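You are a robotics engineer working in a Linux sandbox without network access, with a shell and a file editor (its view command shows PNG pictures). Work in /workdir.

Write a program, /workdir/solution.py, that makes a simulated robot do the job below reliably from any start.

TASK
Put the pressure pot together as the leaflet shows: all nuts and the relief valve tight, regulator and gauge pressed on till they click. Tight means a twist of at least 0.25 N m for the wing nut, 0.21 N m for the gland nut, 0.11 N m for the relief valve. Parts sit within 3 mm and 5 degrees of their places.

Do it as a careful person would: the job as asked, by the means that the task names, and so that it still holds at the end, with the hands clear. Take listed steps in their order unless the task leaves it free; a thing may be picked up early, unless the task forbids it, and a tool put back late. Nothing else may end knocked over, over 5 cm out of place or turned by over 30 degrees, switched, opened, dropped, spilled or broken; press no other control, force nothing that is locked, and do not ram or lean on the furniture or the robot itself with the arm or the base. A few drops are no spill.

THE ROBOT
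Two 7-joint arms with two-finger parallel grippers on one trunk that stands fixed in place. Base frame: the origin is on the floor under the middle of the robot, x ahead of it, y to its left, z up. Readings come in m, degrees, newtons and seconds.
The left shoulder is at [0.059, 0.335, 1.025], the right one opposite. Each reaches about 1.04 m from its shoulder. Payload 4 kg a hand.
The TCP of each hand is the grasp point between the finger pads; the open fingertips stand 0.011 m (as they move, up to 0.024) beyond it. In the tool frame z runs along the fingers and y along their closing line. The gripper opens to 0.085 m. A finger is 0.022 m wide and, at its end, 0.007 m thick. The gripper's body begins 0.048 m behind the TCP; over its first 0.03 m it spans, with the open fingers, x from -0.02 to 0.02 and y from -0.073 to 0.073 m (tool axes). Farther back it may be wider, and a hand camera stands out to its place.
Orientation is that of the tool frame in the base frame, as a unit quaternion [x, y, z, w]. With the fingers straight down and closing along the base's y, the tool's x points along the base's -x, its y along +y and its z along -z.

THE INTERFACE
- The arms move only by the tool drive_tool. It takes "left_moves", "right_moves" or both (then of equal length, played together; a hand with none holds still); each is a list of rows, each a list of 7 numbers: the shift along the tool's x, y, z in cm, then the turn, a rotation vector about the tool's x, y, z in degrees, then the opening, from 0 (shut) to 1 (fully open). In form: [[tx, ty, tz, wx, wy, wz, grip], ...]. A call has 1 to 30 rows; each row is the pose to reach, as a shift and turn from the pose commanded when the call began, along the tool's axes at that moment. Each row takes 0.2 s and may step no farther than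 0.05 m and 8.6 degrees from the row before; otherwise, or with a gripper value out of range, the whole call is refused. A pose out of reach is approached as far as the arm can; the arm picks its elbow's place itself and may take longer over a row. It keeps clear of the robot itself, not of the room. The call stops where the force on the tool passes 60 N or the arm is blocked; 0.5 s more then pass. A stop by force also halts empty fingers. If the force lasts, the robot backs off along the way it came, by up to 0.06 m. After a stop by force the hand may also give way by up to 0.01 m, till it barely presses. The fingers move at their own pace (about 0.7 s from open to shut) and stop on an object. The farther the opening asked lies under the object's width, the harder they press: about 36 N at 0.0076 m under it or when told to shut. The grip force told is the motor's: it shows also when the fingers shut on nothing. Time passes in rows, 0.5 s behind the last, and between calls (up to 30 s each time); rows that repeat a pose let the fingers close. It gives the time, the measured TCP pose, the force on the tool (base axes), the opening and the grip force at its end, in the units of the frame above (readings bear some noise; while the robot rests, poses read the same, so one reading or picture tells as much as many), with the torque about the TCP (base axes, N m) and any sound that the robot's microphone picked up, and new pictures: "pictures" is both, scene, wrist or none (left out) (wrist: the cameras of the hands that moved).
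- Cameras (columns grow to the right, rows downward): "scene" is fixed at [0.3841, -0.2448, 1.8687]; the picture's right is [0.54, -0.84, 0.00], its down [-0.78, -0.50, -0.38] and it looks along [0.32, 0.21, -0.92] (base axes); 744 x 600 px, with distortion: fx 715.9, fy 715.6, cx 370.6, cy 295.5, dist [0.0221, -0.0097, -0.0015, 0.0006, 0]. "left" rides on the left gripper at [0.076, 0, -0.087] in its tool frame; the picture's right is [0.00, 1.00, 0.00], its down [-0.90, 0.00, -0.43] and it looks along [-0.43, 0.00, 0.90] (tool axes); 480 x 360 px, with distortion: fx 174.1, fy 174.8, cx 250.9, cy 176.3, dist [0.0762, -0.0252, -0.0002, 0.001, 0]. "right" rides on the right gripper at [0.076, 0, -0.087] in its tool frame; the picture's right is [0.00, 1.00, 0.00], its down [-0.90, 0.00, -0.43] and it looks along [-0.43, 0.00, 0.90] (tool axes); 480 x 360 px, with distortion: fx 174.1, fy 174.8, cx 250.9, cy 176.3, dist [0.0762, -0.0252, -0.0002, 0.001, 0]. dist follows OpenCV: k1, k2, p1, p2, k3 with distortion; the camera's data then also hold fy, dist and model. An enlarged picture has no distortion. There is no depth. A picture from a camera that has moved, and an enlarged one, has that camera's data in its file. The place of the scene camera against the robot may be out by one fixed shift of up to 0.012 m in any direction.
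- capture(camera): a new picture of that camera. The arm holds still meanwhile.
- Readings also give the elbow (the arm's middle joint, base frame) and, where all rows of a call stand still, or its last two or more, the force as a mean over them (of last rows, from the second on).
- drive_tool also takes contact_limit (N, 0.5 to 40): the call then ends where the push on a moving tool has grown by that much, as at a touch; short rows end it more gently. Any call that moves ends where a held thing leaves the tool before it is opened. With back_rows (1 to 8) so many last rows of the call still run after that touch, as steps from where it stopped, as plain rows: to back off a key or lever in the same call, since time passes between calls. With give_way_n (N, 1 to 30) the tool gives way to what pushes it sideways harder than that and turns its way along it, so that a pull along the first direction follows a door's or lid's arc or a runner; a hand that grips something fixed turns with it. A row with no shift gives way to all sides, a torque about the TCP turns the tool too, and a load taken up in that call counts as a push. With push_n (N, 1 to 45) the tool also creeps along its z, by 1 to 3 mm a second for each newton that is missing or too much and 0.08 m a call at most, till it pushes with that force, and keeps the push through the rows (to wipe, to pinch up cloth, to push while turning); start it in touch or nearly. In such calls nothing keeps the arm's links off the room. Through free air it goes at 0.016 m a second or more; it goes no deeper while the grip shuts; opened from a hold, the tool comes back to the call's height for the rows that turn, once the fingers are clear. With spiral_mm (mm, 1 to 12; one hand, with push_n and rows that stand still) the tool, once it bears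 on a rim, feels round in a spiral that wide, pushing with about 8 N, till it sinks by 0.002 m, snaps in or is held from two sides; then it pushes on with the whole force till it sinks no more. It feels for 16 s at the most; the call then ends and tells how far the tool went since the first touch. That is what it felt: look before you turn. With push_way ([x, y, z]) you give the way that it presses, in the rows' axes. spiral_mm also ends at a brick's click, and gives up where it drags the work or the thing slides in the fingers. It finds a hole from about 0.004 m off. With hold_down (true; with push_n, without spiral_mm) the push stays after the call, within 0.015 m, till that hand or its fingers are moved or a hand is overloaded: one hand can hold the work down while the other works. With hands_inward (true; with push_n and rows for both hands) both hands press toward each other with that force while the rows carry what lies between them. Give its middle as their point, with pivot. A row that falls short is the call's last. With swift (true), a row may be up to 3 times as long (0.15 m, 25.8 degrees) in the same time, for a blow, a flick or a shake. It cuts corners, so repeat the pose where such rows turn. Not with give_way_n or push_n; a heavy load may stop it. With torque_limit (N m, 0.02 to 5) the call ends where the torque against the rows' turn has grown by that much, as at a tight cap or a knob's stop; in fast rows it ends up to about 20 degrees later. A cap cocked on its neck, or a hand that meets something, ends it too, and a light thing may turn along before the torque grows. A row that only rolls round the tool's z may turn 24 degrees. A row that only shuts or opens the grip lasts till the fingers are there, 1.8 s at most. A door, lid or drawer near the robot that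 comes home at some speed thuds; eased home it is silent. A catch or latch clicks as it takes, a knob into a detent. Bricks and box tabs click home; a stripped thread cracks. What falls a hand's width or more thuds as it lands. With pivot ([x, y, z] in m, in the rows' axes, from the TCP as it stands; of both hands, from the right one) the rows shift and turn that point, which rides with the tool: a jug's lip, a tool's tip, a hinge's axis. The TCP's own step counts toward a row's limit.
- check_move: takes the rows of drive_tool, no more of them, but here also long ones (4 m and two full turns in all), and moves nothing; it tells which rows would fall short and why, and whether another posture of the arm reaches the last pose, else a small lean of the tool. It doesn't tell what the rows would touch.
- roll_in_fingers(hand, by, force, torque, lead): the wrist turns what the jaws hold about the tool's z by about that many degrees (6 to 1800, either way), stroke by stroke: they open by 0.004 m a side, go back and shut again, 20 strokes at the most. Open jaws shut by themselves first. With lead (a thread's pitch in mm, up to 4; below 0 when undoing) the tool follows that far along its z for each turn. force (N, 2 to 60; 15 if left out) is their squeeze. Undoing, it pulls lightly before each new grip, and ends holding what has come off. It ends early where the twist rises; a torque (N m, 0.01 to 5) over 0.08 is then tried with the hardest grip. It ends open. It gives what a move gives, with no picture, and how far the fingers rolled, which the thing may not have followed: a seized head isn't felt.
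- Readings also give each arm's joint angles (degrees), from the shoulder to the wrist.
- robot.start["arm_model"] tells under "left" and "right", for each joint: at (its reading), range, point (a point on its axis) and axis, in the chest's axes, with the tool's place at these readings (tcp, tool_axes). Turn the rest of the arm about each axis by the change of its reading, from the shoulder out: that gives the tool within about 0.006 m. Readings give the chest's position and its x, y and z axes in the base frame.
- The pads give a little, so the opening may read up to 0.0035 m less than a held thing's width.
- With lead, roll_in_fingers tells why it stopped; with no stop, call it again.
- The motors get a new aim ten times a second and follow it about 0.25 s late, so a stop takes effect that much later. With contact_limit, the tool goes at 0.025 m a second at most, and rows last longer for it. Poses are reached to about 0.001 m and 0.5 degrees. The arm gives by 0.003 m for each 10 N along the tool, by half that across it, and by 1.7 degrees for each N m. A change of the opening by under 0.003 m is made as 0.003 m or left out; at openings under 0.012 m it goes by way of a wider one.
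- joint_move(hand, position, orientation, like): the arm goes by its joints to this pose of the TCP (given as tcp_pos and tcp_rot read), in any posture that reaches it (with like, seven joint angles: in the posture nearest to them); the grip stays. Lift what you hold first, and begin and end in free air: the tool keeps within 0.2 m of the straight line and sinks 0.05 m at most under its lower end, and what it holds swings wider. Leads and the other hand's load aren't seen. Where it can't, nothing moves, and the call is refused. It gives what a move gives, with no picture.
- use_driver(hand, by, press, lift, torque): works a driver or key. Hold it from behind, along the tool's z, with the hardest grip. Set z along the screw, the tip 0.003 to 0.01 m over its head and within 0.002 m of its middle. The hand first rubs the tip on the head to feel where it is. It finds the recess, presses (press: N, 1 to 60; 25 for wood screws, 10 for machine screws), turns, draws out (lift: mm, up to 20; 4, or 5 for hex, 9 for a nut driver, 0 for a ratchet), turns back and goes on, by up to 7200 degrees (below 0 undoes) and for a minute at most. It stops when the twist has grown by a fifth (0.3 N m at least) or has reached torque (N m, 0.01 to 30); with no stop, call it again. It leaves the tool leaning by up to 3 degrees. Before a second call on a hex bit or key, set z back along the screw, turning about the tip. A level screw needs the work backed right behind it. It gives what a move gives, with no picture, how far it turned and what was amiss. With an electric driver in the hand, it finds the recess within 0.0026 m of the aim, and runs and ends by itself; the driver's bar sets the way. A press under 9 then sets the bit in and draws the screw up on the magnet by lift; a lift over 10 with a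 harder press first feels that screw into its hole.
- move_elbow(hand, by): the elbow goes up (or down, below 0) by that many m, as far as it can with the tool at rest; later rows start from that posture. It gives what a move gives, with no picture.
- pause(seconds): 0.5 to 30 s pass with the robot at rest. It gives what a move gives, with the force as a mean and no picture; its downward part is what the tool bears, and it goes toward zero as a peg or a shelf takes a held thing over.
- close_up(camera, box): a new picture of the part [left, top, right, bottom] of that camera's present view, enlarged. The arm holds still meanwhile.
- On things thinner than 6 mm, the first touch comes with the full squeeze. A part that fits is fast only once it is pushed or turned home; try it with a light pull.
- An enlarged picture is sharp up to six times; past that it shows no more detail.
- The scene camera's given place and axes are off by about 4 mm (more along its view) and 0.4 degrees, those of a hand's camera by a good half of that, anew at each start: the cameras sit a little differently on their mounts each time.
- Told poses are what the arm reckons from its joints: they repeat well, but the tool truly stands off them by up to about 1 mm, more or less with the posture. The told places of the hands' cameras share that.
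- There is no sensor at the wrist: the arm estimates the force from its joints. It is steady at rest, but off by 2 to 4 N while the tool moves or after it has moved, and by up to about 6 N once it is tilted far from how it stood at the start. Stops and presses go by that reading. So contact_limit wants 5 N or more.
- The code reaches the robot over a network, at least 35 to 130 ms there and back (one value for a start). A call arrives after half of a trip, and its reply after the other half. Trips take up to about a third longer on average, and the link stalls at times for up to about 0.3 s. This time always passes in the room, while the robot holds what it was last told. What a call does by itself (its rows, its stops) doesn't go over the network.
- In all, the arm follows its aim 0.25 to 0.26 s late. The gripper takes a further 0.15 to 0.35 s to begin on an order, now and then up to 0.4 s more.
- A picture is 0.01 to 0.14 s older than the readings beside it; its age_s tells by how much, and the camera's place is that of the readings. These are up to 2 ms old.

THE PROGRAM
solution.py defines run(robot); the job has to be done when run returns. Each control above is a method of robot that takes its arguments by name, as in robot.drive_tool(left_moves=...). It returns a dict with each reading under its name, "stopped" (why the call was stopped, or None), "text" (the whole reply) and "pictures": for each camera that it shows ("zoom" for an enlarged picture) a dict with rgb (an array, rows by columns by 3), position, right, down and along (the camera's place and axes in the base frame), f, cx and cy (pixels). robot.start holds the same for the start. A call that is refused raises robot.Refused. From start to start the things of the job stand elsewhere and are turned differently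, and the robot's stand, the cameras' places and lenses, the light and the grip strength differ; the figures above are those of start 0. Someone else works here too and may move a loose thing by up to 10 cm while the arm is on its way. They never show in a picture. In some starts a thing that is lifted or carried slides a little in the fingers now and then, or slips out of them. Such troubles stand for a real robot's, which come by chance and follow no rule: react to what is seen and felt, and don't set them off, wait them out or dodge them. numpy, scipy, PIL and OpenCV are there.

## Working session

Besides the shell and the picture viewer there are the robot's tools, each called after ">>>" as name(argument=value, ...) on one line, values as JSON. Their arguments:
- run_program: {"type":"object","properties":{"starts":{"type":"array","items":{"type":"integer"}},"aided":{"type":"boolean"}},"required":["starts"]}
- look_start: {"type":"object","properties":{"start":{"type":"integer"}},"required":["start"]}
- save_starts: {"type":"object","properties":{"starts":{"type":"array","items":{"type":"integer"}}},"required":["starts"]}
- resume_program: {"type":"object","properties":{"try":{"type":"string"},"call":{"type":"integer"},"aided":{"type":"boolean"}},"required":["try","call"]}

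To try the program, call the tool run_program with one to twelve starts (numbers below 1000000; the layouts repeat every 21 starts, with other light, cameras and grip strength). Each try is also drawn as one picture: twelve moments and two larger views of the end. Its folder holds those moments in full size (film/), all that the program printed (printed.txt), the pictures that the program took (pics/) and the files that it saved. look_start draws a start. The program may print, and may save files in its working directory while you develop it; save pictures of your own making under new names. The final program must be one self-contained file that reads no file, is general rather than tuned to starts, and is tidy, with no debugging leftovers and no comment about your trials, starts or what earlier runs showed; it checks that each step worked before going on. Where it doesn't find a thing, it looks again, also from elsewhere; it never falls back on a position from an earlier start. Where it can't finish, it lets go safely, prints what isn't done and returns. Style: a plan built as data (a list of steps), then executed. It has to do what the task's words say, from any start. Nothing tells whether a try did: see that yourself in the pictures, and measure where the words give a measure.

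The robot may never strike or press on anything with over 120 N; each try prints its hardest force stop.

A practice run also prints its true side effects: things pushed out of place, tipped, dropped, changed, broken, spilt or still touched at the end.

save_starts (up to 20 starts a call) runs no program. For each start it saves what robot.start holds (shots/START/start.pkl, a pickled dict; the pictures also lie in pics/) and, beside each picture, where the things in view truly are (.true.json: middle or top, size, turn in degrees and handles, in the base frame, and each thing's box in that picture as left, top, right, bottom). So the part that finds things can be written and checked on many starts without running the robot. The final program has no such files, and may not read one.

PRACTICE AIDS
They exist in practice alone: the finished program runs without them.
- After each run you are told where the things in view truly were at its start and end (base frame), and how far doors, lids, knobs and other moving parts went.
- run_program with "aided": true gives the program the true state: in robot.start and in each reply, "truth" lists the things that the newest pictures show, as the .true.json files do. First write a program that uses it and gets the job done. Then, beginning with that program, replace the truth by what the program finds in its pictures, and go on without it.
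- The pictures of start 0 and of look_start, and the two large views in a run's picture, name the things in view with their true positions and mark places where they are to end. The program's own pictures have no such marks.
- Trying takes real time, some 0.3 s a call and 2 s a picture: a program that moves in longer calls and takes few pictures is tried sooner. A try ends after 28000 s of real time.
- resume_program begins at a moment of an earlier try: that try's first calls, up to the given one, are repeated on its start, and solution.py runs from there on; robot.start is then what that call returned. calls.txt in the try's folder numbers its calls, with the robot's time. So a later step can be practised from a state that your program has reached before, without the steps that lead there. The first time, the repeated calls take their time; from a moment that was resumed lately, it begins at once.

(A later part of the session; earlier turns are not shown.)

```bash
cd /workdir; cat src/75_job.py
```

```text
# ---------------------------------------------------------------- doing it

@dataclass
class Work:
    """How far a step has come."""
    step: Step
    part: Part
    failed: list = field(default_factory=list)       # the tool's axes in the grasps tried
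    hand: Hand = None                                # that put the part on
    grasp: Pose = None                               # where its tool last held it, in the pot's frame
    stroke: float = 0                                # degrees that the wrist may still turn it on
    fast: bool = False                               # felt to be tight, or heard to click


class Job(Crew):
    def prepare(self):
        """Finds everything, brings the pot into reach and calibrates the cameras on it."""
        self.search()
        self.bench.note_homes()
        self.persist(self.draw_pot)
        self.calibrate_all()

    def calibrate_all(self):
        for hand in sorted(self.hands.values(), key=lambda hand: flat(hand.aim.p - self.pot.pose.p)):
            self.persist(lambda: self.calibrate(hand))

    def persist(self, action, attempts=10):
        """Does an action, putting things right and trying again if it goes wrong."""
        trouble = None
        for _ in range(attempts):
            try:
                if trouble:
                    self.recover()
                return action()
            except Trouble as new:
                print(f"trouble: {new}")
                trouble = new
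        raise trouble

    def recover(self):
        """Frees the hands and finds what is missing."""
        for hand in self.hands.values():
            if hand.lost_load:
                part = hand.load.part
                part.pose, part.missing = Pose.upright((hand.pose @ hand.load.pose).at_height(BENCH).p), True
                hand.load = None
            elif hand.load and not self.pot.missing:
                self.put_back(hand)
                self.measure_pot(hand)
        pot_moved = self.pot.missing
        self.search()
        if pot_moved:
            self.draw_pot()

    def put_back(self, hand):
        """Sets the load down where it can be taken anew."""
        load, part = hand.load, hand.load.part
        goal = self.bench.best_rest(hand.side, load, hand.aim @ load.pose)
        rise = 0.045 if part.kind == "tube" and goal.tilt < UPRIGHT else 0.025
        self.travel(hand, goal.shifted(UP * (rise + 0.02)) @ load.pose.inverse())
        part.pose = self.lower(hand, goal, rise, 0, 4 * MM, slack=0.028)
        hand.load = None
        hand.set_fingers(load.gap + 0.012)
        hand.go(hand.aim.shifted(hand.aim.R[:, 2] * -0.03))

    def clear_hands(self):
        """Sets down what the hands still hold, and takes them away from the work."""
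        for hand in sorted(self.hands.values(), key=lambda hand: hand.aim.p[2]):
            with suppress(Trouble):
                if hand.load and not hand.lost_load:
                    self.put_back(hand)
            with suppress(Trouble):
                if hand.load and not hand.lost_load:
                    hand.touch(hand.aim.at_height(BENCH + 0.025))
                    hand.set_fingers(hand.gap + 0.012)
                hand.load = None
                self.park(hand)

    def draw_pot(self, wanted=None):
        """Slides the pot to where the hands can work on it."""
        hand = self.free_hand(self.pot.pose.p + (0, -0.03, 0))
        self.measure_pot(hand)
        spot = self.bench.best_spot(wanted)
        for _ in range(3):
            if self.bench.spot_margin(self.pot.pose.p, wanted) > min(self.bench.spot_margin(spot, wanted) - 2.5 * MM, 0.012):
                return
            (self.slide_open_pot if self.pot.kind == "pot" else self.slide_closed_pot)(hand, spot - self.pot.pose.p)
            self.pot.pose = self.pot.pose.shifted(spot - self.pot.pose.p)
            self.measure_pot(hand)

    def slide_open_pot(self, hand, by):
        """Tows it with two fingers behind its near wall."""
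        way, tools = unit(by), []
        for lean, turned in product((0, 10, 20, 30), (0, 180)):
            R = turn(np.cross(unit((self.pot.pose.p - SHOULDERS[hand.side]) * [1, 1, 0]), UP), lean) @ tool_axes(heading(by) + turned)
            tools.append(Pose(self.pot.pose.p + UP * 0.086 + way * 0.028 - R[:, 2] * 0.02, R))
        tool = max(tools, key=lambda tool: min(reach_left(hand.side, tool.shifted(UP * 0.07)), 0.004, spin_left(hand.side, tool) * MM))
        hand.opening = 0.05
        self.travel(hand, tool.shifted(UP * 0.05))
        self.sight_again(hand)
        if not hand.move(tool, contact_limit=10):
            raise Lost(self.pot)
        hand.shift(by + way * 0.018, pace=0.008)
        hand.shift(way * -0.015)

    def sight_again(self, hand):
        """Makes sure that the pot hasn't been moved."""
        before = self.pot.pose
        self.sight(hand, self.pot, 0.012, 20)
        if flat(self.pot.pose.p - before.p) > 0.008:
            raise Lost(self.pot)

    def slide_closed_pot(self, hand, by):
        """Takes it by the boss of its lid."""
        pot, grip = self.pot.pose, GRIPS["lid"]
        tools = [pot.shifted(UP * LID_SEAT * MM) @ grasp_on(grip, yaw, 0) for yaw in range(0, 360, 10)]
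        tool = max(tools, key=lambda tool: min(self.bench.room_for(tool, 0.038, None), spin_left(hand.side, tool) * MM))
        hand.opening = 0.038
        self.travel(hand, tool.shifted(UP * 0.06))
        self.sight_again(hand)
        if not hand.move(tool, contact_limit=10):
            raise Lost(self.pot)
        hand.set_fingers(0)
        hand.shift(by, pace=0.005)
        hand.set_fingers(0.038)

    # ------------------------------------------------------------ taking and bringing

    def choose(self, work, planner):
        """The hand that is to take a part, opened for it, and its grasp. Slides the pot aside if that is in the way."""
        part, grip = work.part, GRIPS[work.part.kind]
        room, side, grasp = planner(work.step, part, work.failed)
        beside_pot = flat(part.waist - self.pot.pose.p) < 0.15
        if (room < -1.5 * MM or room < 1.5 * MM and beside_pot) and not self.bench.on_pot(part):
            self.draw_pot(part)
            room, side, grasp = planner(work.step, part, work.failed)
        if room < (-1.5 if part.pose.tilt < UPRIGHT else -5) * MM:
            raise Lost(part, f"there is no room to take the {part.kind}")
        hand = self.hands[side]
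        self.take_turn(hand)
        hand.opening = (grip.width + 2 * grip.room) * MM
        return hand, grasp

    def approach(self, work):
        """Brings a hand over a standing part and looks at it. Gives the hand, its grasp on the part and the picture."""
        part = work.part
        for _ in range(4):
            (hand, grasp), before = self.choose(work, self.bench.best_grasp), part.pose
            tool = part.pose @ grasp
            high = tool.at_height(self.bench.safe_height(tool, tool))
            vantage = self.bench.vantages(hand.side, part, high, overhead=work.step.way == "press_on")[0]
            self.travel(hand, vantage)
            view = self.sight(hand, part, 0.015)
            if flat(part.pose.p - before.p) < 0.008 and abs(wrap(part.pose.yaw - before.yaw, part.shape.period)) < 10:
                part.pose = Pose(part.pose.p, before.R).spun(wrap(part.pose.yaw - before.yaw, part.shape.period))
                if vantage is not high:
                    self.travel(hand, high)
                return hand, grasp, view
        raise Lost(part)

    @staticmethod
    def close_on(hand, part, grasp, slack):
        """Feels down to a grasp, or to within `slack` over it, and takes the part in the fingers."""
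        grip, tool = GRIPS[part.kind], part.pose @ grasp
        hand.touch(tool)
        if hand.pose.p[2] > tool.p[2] + slack:
            raise Lost(part, f"the fingers met something beside the {part.kind}")
        hand.set_fingers(max(grip.width - grip.squeeze, 0) * MM)
        if not max(grip.width - 3.5, 1) * MM < hand.gap < (grip.width + 3) * MM:
            hand.set_fingers((grip.width + 2 * grip.room) * MM)
            raise Lost(part, f"the fingers didn't close on the {part.kind}")
        inside = hand.pose.inverse() @ part.pose
        inside.p[1] = grasp.inverse().p[1]
        hand.load, part.pose = Load(part, inside, hand.gap), None

    def pick_fallen(self, work):
        hand, grasp = self.choose(work, self.bench.best_rescue)
        tool = work.part.pose @ grasp
        work.failed.append(tool.R)
        self.travel(hand, tool.shifted(tool.R[:, 2] * -0.035))
        hand.go(tool.shifted(tool.R[:, 2] * -0.02))
        self.close_on(hand, work.part, grasp, 6 * MM)
        hand.go(hand.aim.shifted(UP * 0.015), pace=0.01)
        return hand

    def pick(self, work):
        """Takes a part the way it is to be fitted. One that leans or lies is first stood up, but for the tube."""
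        part, grip = work.part, GRIPS[work.part.kind]
        if part.pose.tilt > UPRIGHT:
            hand = self.pick_fallen(work)
            if part.kind == "tube" and self.bench.best_seat(work.step, hand.side, hand.load)[0] > 0:
                return hand
            self.put_back(hand)
            work.failed.clear()
            if part.pose.tilt > UPRIGHT:
                raise Lost(part, f"the {part.kind} had to be turned round first")
        hand, grasp, view = self.approach(work)
        shows, views = self.bench.viewer(part), [view]
        work.failed.append(hand.aim.R)
        hand.move((part.pose @ grasp).shifted(UP * max(0.02, part.shape.height - grip.tips * MM + 0.008)))
        if shows(hand.pose) > 0.7:
            views.append(self.sight(hand, part, 0.005, 0))
        self.settle(part, views)
        if flat(part.pose.p - part.home.p) < 0.012:
            part.home = part.pose.at_height(part.home.p[2])
        self.close_on(hand, part, grasp, 2.7 * MM)
        if shows(hand.pose) > 0.7:
            self.check_load(hand)
        hand.go(hand.aim.shifted(UP * 0.015), pace=0.01)
        return hand

    def settle(self, part, views):
        """Fixes a standing part's height from all pictures, and its place from the nearest one."""
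        pose = fit(views, part.shape, part.pose, (0.02, 0.02, 0.004, 0, 0, 0.1)).pose
        level = min([*part.levels, self.bench.deck[2]], key=lambda level: abs(level - pose.p[2]))
        if abs(level - pose.p[2]) < 3 * MM:
            pose = pose.at_height(level)
        part.pose = fit(views[-1:], part.shape, pose, (0.02, 0.02, 0.0002, 0, 0, 0.1)).pose

    def line_up(self, hand, step):
        """Carries the load to just over its place. Gives its seat in the base frame."""
        load = hand.load
        self.take_turn(hand)
        seat = self.bench.best_seat(step, hand.side, load)[1]
        over = (self.pot.pose @ seat).shifted(UP * ((step.mouth - step.at[2]) * MM + 0.025))
        tool = over @ load.pose.inverse()
        aside = unit(tool.R[:, 0] * [1, 1, 0]) * -(0.06 if step.kind == "lid" else 0.025)
        high = tool.shifted(aside).at_height(max(tool.p[2], self.bench.safe_height(hand.aim, tool, load)))
        self.carry(hand, high)
        self.check_load(hand)
        if high.p[2] > tool.p[2] + 0.015:
            hand.go(over.shifted(aside) @ load.pose.inverse(), pace=0.03)
            self.check_load(hand)
        self.check_pot(hand)
        if load.part.big:
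            return self.pot.pose @ seat
        view = self.look(hand, self.pot.pose(np.array([*step.at[:2], min(step.mouth - 8, 130)]) * MM) + BALL * 0.03, self.pot)
        mouth = self.pot.shape.near(step.at, 14)
        return fit([view], mouth, self.pot.pose, (0.001, 0.001, 0.0002, 0, 0, 0), reach=1.2 * MM).pose @ seat

    def lower(self, hand, goal, rise, short, beyond, slack):
        """Lowers the load from `rise` over its goal to `short` over it, or by `beyond` more if it doesn't
        touch. Where it is held up by over `slack`, it tries a little aside. Gives the goal that worked."""
        load = hand.load
        along, across = unit(hand.aim.R[:, 0] * [1, 1, 0]), hand.aim.R[:, 1]
        for tries, (a, b) in enumerate([(0, 0), (0, 0), (1, 0), (-1, 0), (0, 1), (0, -1), (2, 0), (-2, 0)]):
            aim = goal.shifted((a * along + b * across) * 0.9 * MM)
            if tries:
                hand.shift(UP * 0.008, pace=0.01)
                self.check_load(hand)
            for height in (0.012, 0.002):
                hand.go(aim.shifted(UP * (rise + height)) @ load.pose.inverse(), pace=0.02)
            hand.touch(aim.shifted(UP * (short - beyond)) @ load.pose.inverse())
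            hand.check_hold()
            if (hand.pose @ load.pose).p[2] - goal.p[2] < short + slack:
                return aim
        raise Trouble(f"the {load.part.kind} doesn't go on")

    def put_on(self, work, beyond=3 * MM):
        """Brings the part onto its place, and still holds it there."""
        step = work.step
        hand = next((hand for hand in self.hands.values() if hand.load), None) or self.pick(work)
        rise, short = (step.mouth - step.at[2]) * MM, step.short * MM
        goal = self.lower(hand, self.line_up(hand, step), rise, short, beyond, np.clip((rise - short) / 2, 1.7 * MM, 4 * MM))
        work.part.seat, work.hand, work.fast, hand.load = self.pot.pose.inverse() @ goal, hand, False, None

    def let_go(self, work):
        step = work.step
        work.grasp = self.pot.pose.inverse() @ work.hand.aim
        work.hand.set_fingers((step.thread.swing if step.thread else GRIPS[step.kind].width + 7) * MM)

    def grip_again(self, work):
        hand, tool = work.hand, self.pot.pose @ work.grasp
        hand.opening = (work.step.thread.swing if work.step.thread else GRIPS[work.step.kind].width + 7) * MM
        self.travel(hand, tool.shifted(UP * 0.03))
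        hand.touch(tool)
        hand.set_fingers(0)

    def sight_seated(self, hand, part, swing):
        """The part where it should sit, turned by up to `swing` degrees and perhaps not quite down."""
        shape, goal = part.shape, self.bench.place_of(part)
        view = self.look(hand, outline(shape, goal, 0.015), part)
        goal = find_yaw(view, shape, goal, swing)
        play = 0.001 if part.big else 0.0002
        return max((fit([view], shape, goal.shifted(UP * rise * MM), (play, play, 0.003, 0.02, 0.02, 0.1))
                    for rise in (0, 2.5, 5, 8)), key=lambda seen: seen.quality)

    def inspect(self, work):
        """Makes sure, from several sides if need be, that a part is on its place. Gives how far it stands above its seat."""
        hand, step, part = work.hand, work.step, work.part
        tool, loose = self.pot.pose @ work.grasp, step.way == "press_on" and not work.fast
        top = self.bench.place_of(part).p[2] + part.shape.height + (0.09 if part.big else 0.035)
        tool = tool.at_height(max(top, self.bench.safe_height(tool, tool)))
        self.take_turn(hand)
        for vantage in [tool] * (not loose) + self.bench.vantages(hand.side, part, tool, overhead=True)[:3:2]:
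            self.travel(hand, vantage)
            if step.kind != "lid":
                self.check_pot(hand, 10)
                part.seat = Pose(np.array(step.at) * MM, part.seat.R)
            goal, seen = self.bench.place_of(part), self.sight_seated(hand, part, 180 if step.thread else 45 * loose)
            if seen.quality > CLEAR and flat(seen.pose.p - goal.p) < 2.2 * MM and seen.pose.tilt < 4:
                part.seat = self.pot.pose.inverse() @ Pose.upright(goal.p, seen.pose.yaw)
                return seen.pose.p[2] - goal.p[2]
        part.pose, part.seat = seen.pose, None
        raise Lost(part)

    # ------------------------------------------------------------ the ways to fit a part

    def run_round(self, work):
        """Runs the shut fingertips round inside a ring, so that it drops over the lip everywhere."""
        hand, ring = work.hand, self.bench.place_of(work.part)
        middle = Pose(ring.p + UP * (0.0036 + tip_length(0)), tool_axes(swing_and_twist(hand.aim.R)[1]))
        poses = []
        for angle in range(0, 460, 11):
            corner = np.abs(toward(angle) @ middle.R) @ FINGERTIPS
            touching = np.sqrt(0.0664 ** 2 - FINGERTIPS @ FINGERTIPS + corner ** 2) - corner
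            poses.append(middle.shifted(toward(angle) * (touching - 0.012 * max(1 - angle / 90, 0) ** 2)))
        hand.go(hand.aim.shifted(UP * 0.03))
        hand.opening = 0
        self.travel(hand, poses[0], z=hand.aim.p[2])
        if hand.drive(poses[1:22], held=True):
            hand.drive(poses[22:] + [middle.shifted((poses[-1].p - middle.p) * 0.8)], held=True)

    def lay_on(self, work, beyond, finish=None):
        part = work.part
        if not part.seat:
            self.put_on(work, beyond)
            self.let_go(work)
            if finish:
                finish(work)
        height = self.inspect(work)
        if height > 4 * MM:
            part.pose, part.seat = self.bench.place_of(part).shifted(UP * height), None
            raise Trouble(f"the {part.kind} doesn't lie flat")

    def drop_in(self, work):
        self.lay_on(work, 0)

    def lay_round(self, work):
        self.lay_on(work, 0, self.run_round)

    def set_down(self, work):
        self.lay_on(work, 3 * MM)

    def pot_follows(self, hand, axis, degrees):
        """Whether the pot has followed a part's turn by so many degrees about that axis."""
        before, shape = self.pot.pose, self.pot.shape
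        view = self.look(hand, outline(shape, before, 0.03), self.pot)
        give = (hand.pose.p - hand.aim.p) * [1, 1, 0]
        guess = likeliest([view], shape, [before.swung(turn(UP, -angle), axis).shifted(share * give)
                                        for angle in np.arange(0, min(degrees, 40) + 5, 0.7) for share in (0, 1)])
        seen = fit([view], shape, guess, (0.002, 0.002, 0.0002, 0, 0, 0.02), reach=3 * MM)
        unturned = fit([view], shape, before, (0.002, 0.002, 0.0002, 0, 0, 0), reach=3 * MM)
        if seen.quality < max(CLEAR, unturned.quality + 0.04) or wrap(before.yaw - seen.pose.yaw) < 2.5:
            return False
        self.pot.pose = seen.pose
        return True

    def tighten(self, work, free, most):
        """Turns a part down in strokes, lets go and inspects it. After `free` turns it goes on in short steps till
        the pot turns along or the wings force the fingers apart, or, slipping on a round part, for `most` turns."""
        hand, thread, gap = work.hand, work.step.thread, work.hand.gap
        axis, yaw = self.bench.place_of(work.part).p, self.pot.pose.yaw
        free, most, gone, wary, followed = 360 * free, 360 * most, 0.0, 0.0, False
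        try:
            while gone < most and not (work.fast or followed):
                if work.stroke < 3:
                    hand.set_fingers(thread.swing * MM)
                    hand.twist(axis, -thread.stroke)
                    hand.set_fingers(0)
                    work.stroke += thread.stroke
                    if hand.gap < (GRIPS[work.step.kind].width - 3.5) * MM:
                        raise Trouble(f"the fingers didn't close on the {work.step.kind}")
                running, gap = wary <= gone < free - 1, min(gap, hand.gap)
                asked = min(work.stroke, free - gone if running else thread.step)
                angle = hand.twist(axis, asked, thread.pitch * MM, **({"torque_limit": SAFE_TWIST} if running else {}))
                gone, work.stroke = gone + max(angle, 5), work.stroke - angle
                wary = wary if angle == asked else gone + 60
                if gone < wary or not running:
                    work.fast, followed = thread.winged and hand.gap > gap + 1 * MM, self.pot_follows(hand, axis, angle)
            work.fast = work.fast or not (thread.winged or followed)
        finally:
            self.let_go(work)
        height = self.inspect(work)
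        work.fast = work.fast or wrap(yaw - self.pot.pose.yaw) > 2
        return height

    def is_on(self, work):
        """Whether a part has been put on. One that was lost from sight may have been found there again, and held."""
        step, part = work.step, work.part
        if work.hand and part.pose and not part.seat:
            seat = Pose.upright(np.array(step.at) * MM, part.pose.yaw - self.pot.pose.yaw)
            off = self.pot.pose.inverse()(part.pose.p) - seat.p
            if flat(off) < 2.5 * MM and (work.fast or off[2] < (step.short - 2.5) * MM):
                part.seat = seat
        return part.seat is not None

    def screw_on(self, work):
        thread = work.step.thread
        if self.is_on(work):
            height = self.inspect(work)
        else:
            self.put_on(work)
            work.stroke = thread.stroke
            height = self.tighten(work, thread.free, thread.most)
        for _ in range(2):
            if work.fast and height < SEATED:
                break
            lag = wrap(work.part.seat.yaw + 90 - work.grasp.yaw, 180) * thread.winged
            work.grasp, work.stroke, work.fast = work.grasp.swung(turn(UP, lag), work.part.seat.p), work.stroke + lag, False
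            self.grip_again(work)
            height = self.tighten(work, 0, max(height, 0) / MM / thread.pitch + 2)
        if not (work.fast and height < SEATED):
            raise Trouble(f"the {work.step.kind} doesn't come tight")

    @staticmethod
    def push(hand, give):
        """Pushes straight down, harder and harder, till a click or till the tool has sunk by `give`."""
        start = hand.aim
        for depth in np.arange(0.008, 0.045, 0.006):
            going = hand.drive([start.shifted(-UP * depth)], held=True, contact_limit=40)
            clicked, sunk = hand.heard_click, start.p[2] - hand.pose.p[2]
            if clicked or not going or sunk > give:
                break
        hand.drive([start.shifted(-UP * sunk)], held=True)
        return clicked

    def push_on_top(self, work):
        hand, shape = work.hand, work.part.shape
        hand.opening = 2 * shape.solids[np.argmax(shape.solids[:, 4]), 2] - 0.008
        top = self.bench.place_of(work.part).p + UP * (shape.height + tip_length(hand.opening))
        tool = Pose(top, tool_axes(swing_and_twist(hand.aim.R)[1]))
        self.travel(hand, tool.shifted(UP * 0.015))
        hand.touch(tool.shifted(-UP * 0.002))
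        work.fast = self.push(hand, 0.006) or work.fast

    def press_on(self, work):
        """Sets the part on its pin, turns it to face right, since the click locks it, and presses it home."""
        part = work.part
        if not self.is_on(work):
            self.put_on(work)
            self.let_go(work)
        pushed = False
        for _ in range(6):
            height, askew = self.inspect(work), part.seat.yaw
            if work.fast and height < SEATED:
                return
            if pushed and abs(askew) < 3:
                self.push_on_top(work)
                continue
            self.grip_again(work)
            if abs(askew) > 1.5:
                work.hand.twist(self.bench.place_of(part).p, askew)
                part.seat = part.seat.spun(-askew)
            if abs(askew) < 5:
                work.fast, pushed = self.push(work.hand, 0.006), True
            self.let_go(work)
        raise Trouble(f"the {work.step.kind} doesn't click")

    def do(self, step):
        loose = [part for part in self.bench.parts if part.kind == step.kind and not part.seat]
        work = Work(step, min(loose, key=lambda part: flat(part.pose.p - self.pot.pose.p)))
        self.persist(lambda: getattr(self, step.way)(work))
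        if step.kind == "lid":
            self.pot.kind = "closed pot"
            self.calibrate_all()
```

```bash
cd /workdir; cat src/20_shapes.py src/30_vision.py; cat dev/build.sh dev/b1.py dev/full.py dev/slip.py
```

```text
# ---------------------------------------------------------------- what the parts look like
# Sizes are in mm, from the middle of a part's underside. An edge has a look: the cue (a colour
# measure) that steps across it, and whether that is higher or lower inside. It may show only on
# the side of the part that is near the camera, or only on the far one.

LIGHTER, DARKER, RED, NOT_RED, BLUE, BRASS, STEEL = (0, 1), (0, -1), (1, 1), (1, -1), (2, 1), (3, 1), (4, 1)
ANY = (-1, 0)
ALL, NEAR, FAR = 0, 1, -1


def edge_rows(points, along, outward, look, side):
    return np.column_stack([points * MM, unit(along), unit(outward), np.tile([*look, side], (len(points), 1))])


def ring(z, r, look, side=ALL, at=(0, 0), n=None):
    n = n or int(np.clip(5 * r, 24, 120))
    a = (np.arange(n) + 0.5) * 2 * np.pi / n
    out = np.column_stack([np.cos(a), np.sin(a), 0 * a])
    return edge_rows(out * r + [*at, z], np.cross(UP, out), out, look, side)


def line(a, b, outward, look, side=ALL, n=6):
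    a, b = np.array(a, float), np.array(b, float)
    points = a + (b - a) * ((np.arange(n) + 0.5) / n)[:, None]
    return edge_rows(points, np.tile(b - a, (n, 1)), np.tile(outward, (n, 1)), look, side)


def drum(z0, z1, r, look, at=(0, 0)):
    """The outline of an upright cylinder."""
    return np.vstack([ring(z1, r, look, FAR, at), ring(z0, r, look, NEAR, at)])


def hexagon(z, r, look, side, at):
    corners = [toward(a) * r + [*at, z] for a in range(0, 420, 60)]
    return np.vstack([line(p + 0.1 * (q - p), q + 0.1 * (p - q), np.cross(q - p, UP), look, side, n=5)
                      for p, q in zip(corners, corners[1:])])


def wings():
    corners = [(15, 4), (19, 14), (15, 19.7), (10, 18)]
    return np.vstack([line((x, s * r0, z0), (x, s * r1, z1), (x, 0, 0), ANY, n=5)
                      for s in (1, -1) for x in (2, -2) for (r0, z0), (r1, z1) in zip(corners, corners[1:])])


def raised(edges, z):
    return edges + np.eye(edges.shape[1])[2] * z * MM


@dataclass
class Shape:
    body: np.ndarray                     # edges that look the same however the part is turned
    solids: list                         # upright cylinders (x, y, r, z0, z1)
    marks: np.ndarray = None             # edges that tell how it is turned
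    flanks: list = field(default_factory=list)   # (x, y, r, z0, z1, look): sides of cylinders
    period: float = 360.0
    sketch: np.ndarray = None            # edges to search by, where the body's are too fine for that
    profiles: tuple = ()                 # (look, corners (r, z) from the bottom up) of turned bodies, for any side
    bar: bool = False                    # whether it shows as a pale bar along its axis

    def __post_init__(self):
        self.solids = np.array(self.solids, float).reshape(-1, 5) * MM
        self.radius = float(max(np.hypot(x, y) + r for x, y, r, _, _ in self.solids))
        self.height = float(self.solids[:, 4].max())
        self.middle = UP * self.height / 2
        self.extent = float(np.hypot(self.radius, self.height / 2))

    @property
    def plain(self):
        """The same part as it looks from afar."""
        body = self.body if self.sketch is None else self.sketch
        return Shape(body, self.solids / MM, profiles=self.profiles, bar=self.bar)

    def near(self, at, radius):
        """The same part with only the marks round one spot."""
        return Shape(self.marks[np.hypot(*(self.marks[:, :2] / MM - at[:2]).T) < radius], self.solids / MM)


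STUDS = [tuple(toward(a)[:2] * 83) for a in (0, 120, -120)]
PIN, VALVE_PORT, REGULATOR_PORT, GAUGE_PORT = (-86.4, 0), (-45, 0), (24, 38), (24, -38)
PORTS = {VALVE_PORT: (5, 23.5), REGULATOR_PORT: (5.7, 27), GAUGE_PORT: (4, 27)}      # radius and top
LID_SEAT = 104
NEEDLE, ACROSS_NEEDLE = toward(135), toward(225)
STUD_TIPS = [ring(125.5, 2.95, ANY, at=at) for at in STUDS]
FLANGE = ring(94.5, 95.7, LIGHTER, NEAR)
LID_MARKS = np.vstack([ring(6, 7.7, RED, at=PIN), ring(33.3, 5.3, DARKER), ring(34, 6.2, DARKER)]
                      + [hexagon(z, r, BRASS, side, at) for at in PORTS for z, r, side in ((14, 10.2, FAR), (6.2, 10, NEAR))]
                      + [ring(top, r - 1.1, ANY, at=at) for at, (r, top) in PORTS.items()])
LID_SOLIDS = [(0, 0, 95.2, 0, 6), (0, 0, 13, 6, 25), (0, 0, 10, 25, 33.3)] + [(*at, 9, 6, 14) for at in PORTS] \
    + [(*at, r, 14, top - 0.5) for at, (r, top) in PORTS.items()]
POT_SOLIDS = [(0, 0, 65, 0, 94), (0, 0, 95, 94, 100), (*PIN, 3, 100, 111.3)] + [(*at, 4, 100, 123) for at in STUDS]

SHAPES = {
    "pot": Shape(
        np.vstack([ring(100, 95.05, LIGHTER, FAR, n=160), FLANGE]), POT_SOLIDS,
        np.vstack([drum(100, 111.3, 3, RED, PIN)] + STUD_TIPS), [(*PIN, 3, 101, 110.5, RED)]),
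    "liner": Shape(
        np.vstack([ring(95, 61.1, LIGHTER, FAR), ring(95, 59.2, DARKER), ring(95, 61.1, ANY, NEAR)]),
        [(0, 0, 60.5, 0, 95)], sketch=drum(0.5, 95, 60.9, LIGHTER)),
    "gasket": Shape(
        np.vstack([drum(0.3, 3.7, 76.3, RED), ring(3.7, 66, NOT_RED, NEAR)]),
        [(*(toward(a)[:2] * 71), 5, 0, 4) for a in range(0, 360, 10)]),
    "lid": Shape(
        np.vstack([ring(6, 95.2, LIGHTER, FAR, n=160), ring(0.5, 95.7, LIGHTER, NEAR)]), LID_SOLIDS,
        np.vstack([LID_MARKS] + [ring(6, 4.5, DARKER, at=at) for at in STUDS])),
    "closed pot": Shape(
        np.vstack([ring(LID_SEAT + 6, 95.2, LIGHTER, n=160), FLANGE]),
        POT_SOLIDS + [(x, y, r, z0 + LID_SEAT, z1 + LID_SEAT) for x, y, r, z0, z1 in LID_SOLIDS],
        np.vstack([raised(LID_MARKS, LID_SEAT)] + STUD_TIPS)),
    "washer": Shape(
        np.vstack([drum(0.3, 3.4, 10.93, DARKER), ring(4, 10.4, LIGHTER), ring(4, 4.95, DARKER),
                   ring(3.4, 4.38, LIGHTER, NEAR)]), [(0, 0, 11, 0, 4)],
        sketch=np.vstack([drum(0.3, 3.4, 10.93, ANY), ring(3.4, 4.38, ANY)])),
    "wing nut": Shape(
        np.vstack([ring(10.3, 4.31, DARKER, n=48), ring(11, 7.9, ANY)]),
        [(0, 0, 8.5, 0, 10.4)] + [(0, y, 2.2, 4, 19) for y in (-17, -14, -11, 11, 14, 17)],
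        wings(), period=180.0),
    "tube": Shape(
        np.vstack([ring(152, 2.93, DARKER, n=36), ring(152, 4.5, LIGHTER, n=36), ring(150.1, 5.96, ANY, FAR),
                   ring(126.2, 8.8, ANY), ring(121.8, 8.6, ANY, NEAR), ring(0.3, 5, ANY, NEAR)]),
        [(0, 0, 5, 0, 122), (0, 0, 8.8, 122, 126), (0, 0, 6, 126, 150.5), (0, 0, 4.5, 150.5, 152)],
        flanks=[(0, 0, 6, 130, 149, ANY), (0, 0, 5, 3, 115, ANY)]),
    "gland nut": Shape(
        np.vstack([ring(15.3, 7.15, DARKER, n=48), ring(15.3, 14.93, ANY),
                   ring(15.1, 15.3, BRASS, FAR), ring(0.6, 15.5, BRASS, NEAR)]), [(0, 0, 15.5, 0, 15.3)]),
    "valve": Shape(
        np.vstack([ring(33.9, 7.54, RED, FAR), ring(26.6, 6.7, RED, NEAR), ring(22, 9.92, BRASS, FAR),
                   ring(0.7, 10, BRASS, NEAR)]),
        [(0, 0, 10, 0, 22), (0, 0, 7.5, 27, 34), (0, 0, 6, 22, 36)],
        flanks=[(0, 0, 10, 2, 21, BRASS), (0, 0, 7.5, 28, 33, RED)]),
    "regulator": Shape(
        np.vstack([ring(58, 11, LIGHTER), ring(55.6, 13.2, BLUE, FAR), ring(40.5, 13.9, BLUE, NEAR),
                   ring(18.8, 14.87, DARKER, NEAR)]),
        [(0, 0, 11, 0, 18), (0, 0, 15, 18, 39), (0, 0, 13.3, 39, 56), (0, 0, 11, 56, 58), (0, 23, 4, 24, 32)],
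        np.vstack([line((x, 18, 28), (x, 27, 28), (x, 0, 0), ANY, n=10) for x in (4.4, -4.4)]
                  + [line((-3, 28, 29), (3, 28, 29), (0, 1, 0), ANY, n=4)]),
        [(0, 0, 14, 42, 54, BLUE), (0, 0, 15, 20, 37, DARKER)]),
    "gauge": Shape(
        np.vstack([ring(37.3, 17.97, LIGHTER), drum(20, 36, 20.4, DARKER)]),
        [(0, 0, 11, 0, 19), (0, 0, 20.5, 19, 36)],
        np.vstack([line(NEEDLE * 3 + side * 0.45 + UP * 37.3, NEEDLE * 13 + side * 0.45 + UP * 37.3, side, DARKER, n=14)
                   for side in (ACROSS_NEEDLE, -ACROSS_NEEDLE)])),
}


def fallen(kind, face, *profiles):
    return Shape(face, SHAPES[kind].solids / MM, profiles=profiles)


FALLEN = SHAPES | {                      # the parts as they look when they lean or lie
    "liner": fallen("liner", ring(95, 59.2, DARKER), (ANY, (61.1, 0), (61.1, 95))),
    "tube": Shape(ring(152, 2.93, DARKER), [(0, 0, 3, 0, 122), (0, 0, 8.8, 122, 126), (0, 0, 4, 126, 152)], bar=True,
                  profiles=((STEEL, (3, 0.5), (3, 122)), (STEEL, (8.5, 122), (8.5, 126.3)), (STEEL, (4, 126.3), (4, 151)))),
    "gland nut": fallen("gland nut", ring(15.3, 7.15, DARKER), (BRASS, (15.4, 0.3), (15.4, 15.3))),
    "valve": fallen("valve", ring(0, 5, DARKER), (BRASS, (9.9, 0.5), (9.7, 22), (5.2, 26)),
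                    (RED, (6, 26), (7.5, 28.6), (7.5, 34), (4.7, 36))),
    "regulator": fallen("regulator", ring(0, 6, DARKER), (BRASS, (10.1, 0), (10.1, 15.5)),
                        (DARKER, (11, 15.7), (14.9, 18.8), (14.4, 37)), (BLUE, (13.5, 39), (13.5, 55.2), (10.3, 58))),
    "gauge": fallen("gauge", ring(37.3, 17.97, LIGHTER), (BRASS, (10.2, 0.5), (10.2, 17)),
                    (DARKER, (15.7, 18.3), (20.5, 20.3), (20.3, 36.2), (19.2, 37.3))),
}


# ---------------------------------------------------------------- finding parts in pictures

def place_of_camera(picture):
    u, _, vt = np.linalg.svd(np.array([picture[k] for k in ("right", "down", "along")]))
    return Pose(picture["position"], (u @ vt).T)


class View:
    """A picture from a camera at the place `told`, which `mount` corrects (shift, turn; own axes).
    `hidden(points, eye)` tells which points something covers."""

    def __init__(self, picture, told, mount, hidden):
        self.told = told
        self.remount(mount)
        self.f = np.array([picture["f"], picture.get("fy", picture["f"])])
        self.centre = np.array([picture["cx"], picture["cy"]])
        self.dist = picture.get("dist")
        self.hidden = hidden
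        self.rgb = picture["rgb"]
        r, g, b = np.moveaxis(self.rgb.astype(np.float32), 2, 0)
        self.cues = [np.log(r + g + b + 40) / 2, (r - g) / (r + g + 30), (b - r) / (b + r + 30),
                     (g - b) / (g + b + 30), np.log(np.maximum(b - 0.4 * np.abs(r - b), 0) + 13) / 2]
        self.size = np.array(r.shape[::-1])

    def pictures_of(self, cue):
        return [self.cues[0], self.cues[1], self.cues[3]] if cue == ANY[0] else [self.cues[int(cue)]]

    def remount(self, mount):
        self.mount = mount
        self.camera = self.told @ Pose(mount[:3], Rotation.from_rotvec(mount[3:]).as_matrix())
        self.eye = self.camera.p

    def project(self, points):
        q = (points - self.eye) @ self.camera.R
        xy = q[..., :2] / np.maximum(q[..., 2:], 1e-3)
        if self.dist is not None:
            k1, k2, p1, p2, _ = self.dist
            x, y = xy[..., 0], xy[..., 1]
            rr = np.minimum(x * x + y * y, 3.5)
            radial = 1 + k1 * rr + k2 * rr * rr
            xy = np.stack([x * radial + 2 * p1 * x * y + p2 * (rr + 2 * x * x),
                           y * radial + p1 * (rr + 2 * y * y) + 2 * p2 * x * y], -1)
        return xy * self.f + self.centre

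    def shows(self, points, margin=3):
        uv = self.project(points)
        return np.all((uv > margin) & (uv < self.size - 1 - margin), -1)

    def pixel(self, point):
        """The width of a pixel at that point."""
        return float((point - self.eye) @ self.camera.R[:, 2] / self.f[0])


def behind(solids, points, eye, slack):
    """Which points are covered by upright cylinders, grown by `slack`."""
    x, y, r, z0, z1 = solids.T[:, :, None]
    ray = eye - points
    rise = np.where(np.abs(ray[:, 2]) < 1e-9, 1e-9, ray[:, 2])
    a, b = (z0 - slack - points[:, 2]) / rise, (z1 + slack - points[:, 2]) / rise
    first, last = np.maximum(np.minimum(a, b), 0), np.minimum(np.maximum(a, b), 1)
    dx, dy = points[:, 0] - x, points[:, 1] - y
    t = np.clip(-(dx * ray[:, 0] + dy * ray[:, 1]) / (ray[:, 0] ** 2 + ray[:, 1] ** 2 + 1e-12), first, last)
    return np.any((first < last) & (np.hypot(dx + t * ray[:, 0], dy + t * ray[:, 1]) < r + slack), 0)


def facing(edges, solids, eye):
    """Those edges that a part shows to an eye, both in the part's own frame."""
    toward_eye = np.sum(unit(eye - edges[:, :3]) * edges[:, 6:9], 1)
    edges = edges[(edges[:, 11] == ALL) | (edges[:, 11] * toward_eye > 0)]
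    return edges[~behind(solids, edges[:, :3], eye, -0.7 * MM)]


def contour(eye, look, *profile):
    """The outline of a turned body: where its surface turns away from that eye."""
    corners = np.array([(0, profile[0][1]), *profile, (0, profile[-1][1])], float)
    normals, sight = unit(np.diff(corners, axis=0)[:, ::-1] * [1, -1]), eye / MM
    for (r, z), pair in zip(corners[1:-1], zip(normals, normals[1:])):
        rim = ring(z, r, look)
        below, above = (rim[:, 6:9] * out + UP * up for out, up in pair)
        rim[:, 6:9] = unit(below + above)
        yield rim[np.sum(below * (eye - rim[:, :3]), 1) * np.sum(above * (eye - rim[:, :3]), 1) < 0]
    for (r0, z0), (r1, z1), (out, up) in zip(corners[1:-2], corners[2:-1], normals[1:-1]):
        cosine = (r0 - up / out * (sight[2] - z0)) / max(flat(sight), 1)
        for s in (1, -1) if abs(cosine) < 0.9 else ():
            side = toward(heading(sight) + s * np.degrees(np.arccos(cosine)))
            yield line(side * r0 + UP * z0, side * r1 + UP * z1, side * out + UP * up, look, n=int(np.sqrt(10 * (z1 - z0))))


def all_edges(shape, eye):
    rows = [shape.body] + ([] if shape.marks is None else [shape.marks])
    rows += [edges for profile in shape.profiles for edges in contour(eye, *profile)]
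    for x, y, r, z0, z1, look in shape.flanks:
        sight = (eye / MM - [x, y, 0]) * [1, 1, 0]
        for s in (1, -1) if flat(sight) > 2 * r else ():
            out = toward(heading(sight) + s * np.degrees(np.arccos(r / flat(sight))))
            rows.append(line(out * r + [x, y, z0], out * r + [x, y, z1], out, look, n=int(4 + (z1 - z0) / 3)))
    return np.vstack(rows)


def seen_edges(view, shape, pose):
    """The edges of a part at that pose that lie in the picture and aren't covered."""
    eye = pose.inverse()(view.eye)
    edges = facing(all_edges(shape, eye), shape.solids, eye)
    points = pose(edges[:, :3])
    return edges[view.shows(points) & ~view.hidden(points, view.eye)]


def steps_across(view, edges, pose, reach):
    """How sharply each edge's cue steps, up to `reach` pixels to both sides of where it should lie.
    Gives the pixels, their normals, the offsets tried and the steps (edges by offsets)."""
    uv = view.project(pose(edges[:, :3]))
    along = unit(view.project(pose(edges[:, :3] + 1e-4 * edges[:, 3:6])) - uv)
    normal = along[:, ::-1] * [1, -1]
    normal *= np.sign(np.sum(normal * (view.project(pose(edges[:, :3] + 1e-4 * edges[:, 6:9])) - uv), 1))[:, None]
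    offsets = np.arange(-np.ceil(reach) - 3, np.ceil(reach) + 3.1, 0.5)
    at = uv[:, None, None] + offsets[:, None, None] * normal[:, None, None] \
        + np.array([-1.5, 0, 1.5])[:, None] * along[:, None, None]
    step = np.zeros((len(edges), len(offsets)))
    for cue in np.unique(edges[:, 9]):
        own = edges[:, 9] == cue
        profiles = [map_coordinates(picture, [at[own, ..., 1], at[own, ..., 0]], order=1, mode="nearest").mean(2)
                    for picture in view.pictures_of(cue)]
        steps = -2 * gaussian_filter1d(np.array(profiles), 1.5, axis=2, order=1)
        step[own] = np.linalg.norm(steps, axis=0) if cue == ANY[0] else steps[0] * edges[own, 10:11]
    return uv, normal, offsets[5:-5], step[:, 5:-5]


FAINT = 0.012        # the step per pixel of a cue below which an edge hardly counts


def stencil(view, shape, pose, step):
    """A part's edges, cast from the eye onto levels of a grid round its middle: rows of
    (level, cue, column, row, the outward direction's x and y, sign)."""
    eye = pose.inverse()(view.eye)
    edges = facing(all_edges(shape.plain, eye), shape.solids, eye)
    edges = edges[::1 + len(edges) // 70 * (pose.tilt > 1)]
    points = pose(edges[:, :3])
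    rays = (points - view.eye) / (points - view.eye)[:, 2:]
    levels = np.rint(points[:, 2] / (2 * step))
    cells = (points + rays * (levels * 2 * step - points[:, 2])[:, None] - pose(shape.middle)) / step
    along, outward = (way - rays * way[:, 2:] for way in (edges[:, 3:6] @ pose.R.T, edges[:, 6:9] @ pose.R.T))
    normals = unit(np.cross(along, UP))
    normals *= np.sign(np.sum(normals * outward, 1))[:, None]
    return np.column_stack([levels, edges[:, 9], np.rint(cells[:, :2]), normals[:, :2], edges[:, 10]])


def scan(view, shape, poses, radius, count=1):
    """The likeliest of these poses, each shifted sideways by up to `radius`, as (score, pose).
    In all of them the part's middle is over the same spot."""
    middle = poses[0](shape.middle)
    step = max(view.pixel(poses[0](UP * shape.height)), radius / 150, shape.radius / 60, 1.8 * MM * bool(shape.profiles))
    stencils = [stencil(view, shape, pose, step) for pose in poses]
    n, rim = int(np.ceil(radius / step)), int(np.abs(np.vstack(stencils)[:, 2:4]).max(initial=0))
    span = np.arange(-n - rim, n + rim + 1) * step
    ground = np.stack([*np.meshgrid(span, span), np.zeros((len(span),) * 2)], -1) + middle * [1, 1, 0]
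    blur = max(0.6, 0.5 * step / view.pixel(poses[0].p))

    @lru_cache(maxsize=None)
    def slopes(level, cue):
        """Where a level shows, and how the cue falls off there (for any cue: as doubled angles)."""
        points = ground + UP * level * 2 * step
        uv, coarse = view.project(points).astype(np.float32), points[::4, ::4]
        covered = view.hidden(coarse.reshape(-1, 3), view.eye).reshape(coarse.shape[:2])
        valid = view.shows(points) & ~np.kron(covered, np.ones((4, 4), bool))[:len(span), :len(span)]
        plans = [cv2.remap(cv2.GaussianBlur(picture, (0, 0), blur), uv[..., 0], uv[..., 1], cv2.INTER_LINEAR,
                           borderMode=cv2.BORDER_REPLICATE) for picture in view.pictures_of(cue)]
        gx, gy = (np.array([cv2.Sobel(plan, -1, *way) / -8 for plan in plans]) for way in ((1, 0), (0, 1)))
        weight = valid / (np.sum(gx * gx + gy * gy, 0) + FAINT ** 2)
        if cue == ANY[0]:
            return valid, np.sum(gx * gx - gy * gy, 0) * weight, np.sum(2 * gx * gy, 0) * weight
        return valid, gx[0] * np.sqrt(weight), gy[0] * np.sqrt(weight)

    score, which = np.full((2 * n + 1,) * 2, -1, np.float32), np.zeros((2 * n + 1,) * 2, int)
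    for index, edges in enumerate(stencils):
        total, shown = np.zeros((2, *score.shape), np.float32)
        for level, cue, col, row, nx, ny, sign in edges.tolist():
            col, row = int(col) + rim, int(row) + rim
            valid, a, b = (plan[row:row + 2 * n + 1, col:col + 2 * n + 1] for plan in slopes(level, cue))
            if sign:
                match = a * nx + b * ny
                total += match * np.abs(match) * sign
            else:
                total += a * (nx * nx - ny * ny) + b * (2 * nx * ny)
            shown += valid
        total /= np.maximum(shown, (0.75 if shape.profiles else 0.45) * max(len(edges), 1))
        which[total > score], score = index, np.maximum(score, total)
    found = []
    for _ in range(count):
        row, col = np.unravel_index(np.argmax(score), score.shape)
        found.append((float(score[row, col]), poses[which[row, col]].shifted(np.array([col - n, row - n, 0]) * step)))
        cv2.circle(score, (int(col), int(row)), int(shape.radius / step), -1, -1)
    return found


def likeliest(views, shape, poses, slack=1.5):
    """The one of these poses that the pictures bear out best. Edges that it hides count as open."""
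    def support(view, pose):
        edges = seen_edges(view, shape, pose)
        if not len(edges):
            return 0.0
        _, _, offsets, step = steps_across(view, edges, pose, slack)
        step = np.maximum((step * np.exp(-0.25 * (offsets / slack) ** 2)).max(1), 0)
        return np.sum(step / (step + 3 * FAINT) - 0.25)
    return max(poses, key=lambda pose: sum(support(view, pose) for view in views))


def find_yaw(view, shape, pose, within=180.0):
    """That pose, turned about the part's axis as the picture has it."""
    if shape.marks is None:
        return pose
    step = np.clip(np.degrees(1.5 * view.pixel(pose.p) / np.hypot(*shape.marks[:, :2].T).max()), 1, 3)
    angles = np.arange(0, min(within, shape.period / 2) + step / 2, step)
    stout = shape.solids / MM + np.outer(np.hypot(*shape.solids[:, :2].T) == 0, (0, 0, 2, 0, 0))
    return likeliest([view], Shape(shape.marks, stout), [pose.spun(s * a) for a in angles for s in (1, -1)])


@dataclass
class Sighting:
    pose: Pose
    quality: float       # the share of the expected edges that lie where they should


def edge_misses(view, edges, pose, reach, axes):
    """For each edge: how far (pixels) the picture has it off; how that changes as the part moves
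    along and about `axes` and the camera on its mount; how clear it is; and a pixel's width."""
    points = pose(edges[:, :3])
    pixel = view.pixel(points.mean(0))
    pixels = max(2.0, reach / pixel)
    uv, normal, offsets, step = steps_across(view, edges, pose, pixels)
    crest = (step[:, 1:-1] >= step[:, :-2]) & (step[:, 1:-1] > step[:, 2:])
    i = 1 + np.argmax(step[:, 1:-1] * crest * np.exp(-0.5 * (offsets[1:-1] / pixels) ** 2), 1)
    k = np.arange(len(i))
    a, b, c = step[k, i - 1], step[k, i], step[k, i + 1]
    miss = offsets[i] + 0.25 * np.clip((a - c) / np.minimum(a - 2 * b + c, -1e-9), -1, 1)
    b = np.maximum(b, 0) * crest[k, i - 1]
    pull = np.stack([np.sum((view.project(points + 1e-6 * e) - uv) * normal, 1) / 1e-6 for e in np.eye(3)], 1)
    slopes = np.hstack([pull @ axes, np.cross(points - pose.p, pull) @ axes,
                        -pull @ view.camera.R, -np.cross(points - view.eye, pull) @ view.camera.R])
    return miss, slopes, b * b / (b * b + FAINT ** 2), np.full(len(b), pixel)


def gleam(view, shape, pose):
    """The share of a bar's length over which it is paler than what lies to both sides of it."""
    axis = pose(np.outer(np.linspace(0.02, 0.98, 40), UP * shape.height))
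    shown = view.shows(axis, 10) & ~view.hidden(axis, view.eye)
    uv = view.project(axis + np.multiply.outer([-8, -2, 0, 2, 8], unit(np.cross(pose.R[:, 2], axis - view.eye))) * MM)
    pale = map_coordinates(view.cues[STEEL[0]], [uv[..., 1], uv[..., 0]], order=1, mode="nearest")
    return np.sum(shown & (pale[1:4].max(0) > pale[::4].max(0) + 0.17)) / max(shown.sum(), 0.7 * len(axis))


def fit(views, shape, pose, play, axes=np.eye(3), reach=3 * MM, mount_play=None):
    """Refines a pose on the part's edges. `play` tells how far it may be off along and about
    `axes` (m and radians; 0 holds it). With `mount_play` it refines the views' mount as well."""
    play = np.r_[play, mount_play or np.zeros(6)]
    x, now, mount0 = np.zeros(12), pose, views[0].mount
    for share in (1, 0.7, 0.45, 0.3, 0.15, 0.1):
        seen = [(view, seen_edges(view, shape, now)) for view in views]
        count = sum(len(edges) for _, edges in seen)
        if count < 15:
            return Sighting(pose, 0.0)
        miss, slopes, clear, pixel = map(np.concatenate, zip(*(
            edge_misses(view, edges, now, share * reach, axes) for view, edges in seen if len(edges))))
        spread = np.maximum(0.7, max(0.15 * MM, 0.3 * share * reach) / pixel)
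        slopes, left = slopes * play, miss
        for _ in range(4):
            weight = 0.16 * clear / (spread ** 2 + left ** 2)
            stiffness = slopes.T @ (slopes * weight[:, None]) + np.eye(12)
            dx = np.linalg.solve(stiffness, slopes.T @ (weight * miss) - x)
            left = miss - slopes @ dx
        x = x + dx
        shift, swing, mount = np.split(x * play, (3, 6))
        now = Pose(pose.p + axes @ shift, Rotation.from_rotvec(axes @ swing).as_matrix() @ pose.R)
        for view in views if mount_play else []:
            view.remount(mount0 + mount)
    quality = np.sum(clear * np.exp(-0.125 * (left / np.minimum(spread, 1.2)) ** 2)) / max(count, 30)
    return Sighting(now, np.sqrt(quality) * np.mean([gleam(view, shape, now) for view in views]) if shape.bar else quality)
#!/bin/bash
# usage: dev/build.sh [extra files...]  -> solution.py = src + extras
cd /workdir; cat src/*.py "$@" > solution.py; python3 -m py_compile solution.py
"""dev build: src + dbg + x1 + extras; optional state from RUN:KEY"""
import sys,glob,base64,py_compile
parts=[open(f).read() for f in sorted(glob.glob('/workdir/src/*.py'))+['/workdir/dev/dbg.py','/workdir/dev/x1.py']]
for a in sys.argv[1:]:
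    if ':' in a:
        run,key=a.split(':'); f=glob.glob('/workdir/runs/%03d_*%s/state_%s.pkl'%(int(run.split('_')[0]),'start'+run.split('_')[1] if '_' in run else '',key))[0]
        parts.append('STATE=%r\n'%open(f,'rb').read())
    else: parts.append(open(a).read())
open('/workdir/solution.py','w').write('\n'.join(parts)); py_compile.compile('/workdir/solution.py',doraise=True)

def run(robot):
    robot=Spy(robot); job=Job(robot); JOB.append(job); first=0
    try:
        if 'STATE' in globals(): first=load_state(job)['next']
        else: job.prepare(); save_state(job,0,next=0)
        for i,step in list(enumerate(PLAN))[first:globals().get('LAST',99)]:
            if i in globals().get('SKIP',()): continue
            job.do(step); save_state(job,i+1,next=i+1)
        log('ALL DONE')
    except Exception:
        log('FAILED',traceback.format_exc()); builtins.print('FAILED')
    job.clear_hands()

# fault injection: let go of each part once somewhere on its way, and see whether the program recovers
RNG=[None]; DROPPED=set(); CHANCE={'liner':0.3,'gasket':0.5,'lid':0.3,'washer':0.55,'wing nut':0.4}
_carry=Job.carry
def carry(self,hand,goal):
    part=hand.load.part; rng=RNG[0]
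    if id(part) in DROPPED or rng.random()>globals().get('P_ALL',CHANCE.get(part.kind,0.85)): DROPPED.add(id(part)); return _carry(self,hand,goal)
    DROPPED.add(id(part)); poses=[]; aim=hand.aim
    def go(g,pace=0.035): poses.extend(hand.path(g,pace)); hand.aim=g
    hand.go=go
    try: _carry(self,hand,goal)
    finally: del hand.go; hand.aim=aim
    k=int(len(poses)*rng.uniform(0,1)**1.3*(0.6 if part.big else 1)); poses=poses[:k+4]+[poses[-1]]*max(0,k+4-len(poses))
    if k>10: [hand.drive(poses[i:min(i+21,k-10)]) for i in range(0,k-10,21)]; poses=poses[k-10:]
    rows=[]
    for i,p in enumerate(poses):
        s=hand.aim.inverse()@p; rows.append([*(100*s.p),*Rotation.from_matrix(s.R).as_rotvec(degrees=True),hand.opening/FULL if i<len(poses)-4 else min(1,(hand.load.gap+0.012)/FULL)])
    hand.reply=hand.robot.drive_tool(**{hand.side+'_moves':np.array(rows).tolist()}); hand.aim=poses[-1]; hand.at_rest=False
    hand.go(hand.aim.shifted(UP*0.03)) if 0 else None
    log('DROP',part.kind,'row %d'%k,ps(hand.pose@hand.load.pose))
    load,hand.load=hand.load,None; o=hand.opening; hand.opening=min(FULL,load.gap+0.012); hand.go(hand.aim.shifted(UP*0.04)); hand.load=load; hand.set_fingers(o); hand.check_hold()
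    log('DROP still held')
    return _carry(self,hand,goal)
Job.carry=carry
def tighten(self,work,free,most):
    hand=work.hand; hand.twist(self.bench.place_of(work.part).p,work.stroke,work.step.thread.pitch*MM); self.let_go(work); work.fast=True; return 0
Job.tighten=tighten
def run(robot):
    robot=Spy(robot); job=Job(robot); JOB.append(job); first=0
    RNG[0]=np.random.default_rng(int(abs(robot.start['left_tcp_pos'][0])*1e6)+globals().get('SEED',0))
    try:
        if 'STATE' in globals(): first=load_state(job)['next']
        else: job.prepare(); save_state(job,0,next=0)
    except Exception: log('FAILED',traceback.format_exc()); return
    for i,step in list(enumerate(PLAN))[first:globals().get('LAST',99)]:
        if i in globals().get('SKIP',()): continue
        t=time.time(); n=robot.n; robot.limit=n+300
        try: job.do(step); log('RESULT',i,step.kind,'ok','%d calls %.0fs'%(robot.n-n,time.time()-t))
        except Exception as e:
            robot.limit=1e9
            log('RESULT',i,step.kind,'FAIL',e,'%d calls %.0fs'%(robot.n-n,time.time()-t),'' if isinstance(e,Trouble) else traceback.format_exc())
            try: job.clear_hands(); robot.capture(camera='scene'); log('  where',[(t['centre'],t['tilt']) for t in robot.fresh.get(TN[step.kind],[])])
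            except Exception: log(traceback.format_exc()); return
            if i<3: return
            bad=[p for p in job.bench.parts if p.kind==step.kind and not p.seat]; bad=([p for p in bad if p.missing or id(p) in DROPPED] or bad or [None])[0]
            if bad: bad.seat,bad.pose,bad.missing=Pose(np.array(step.at)*MM),None,False
        save_state(job,i+1,next=i+1)
    robot.limit=1e9; job.clear_hands()
```

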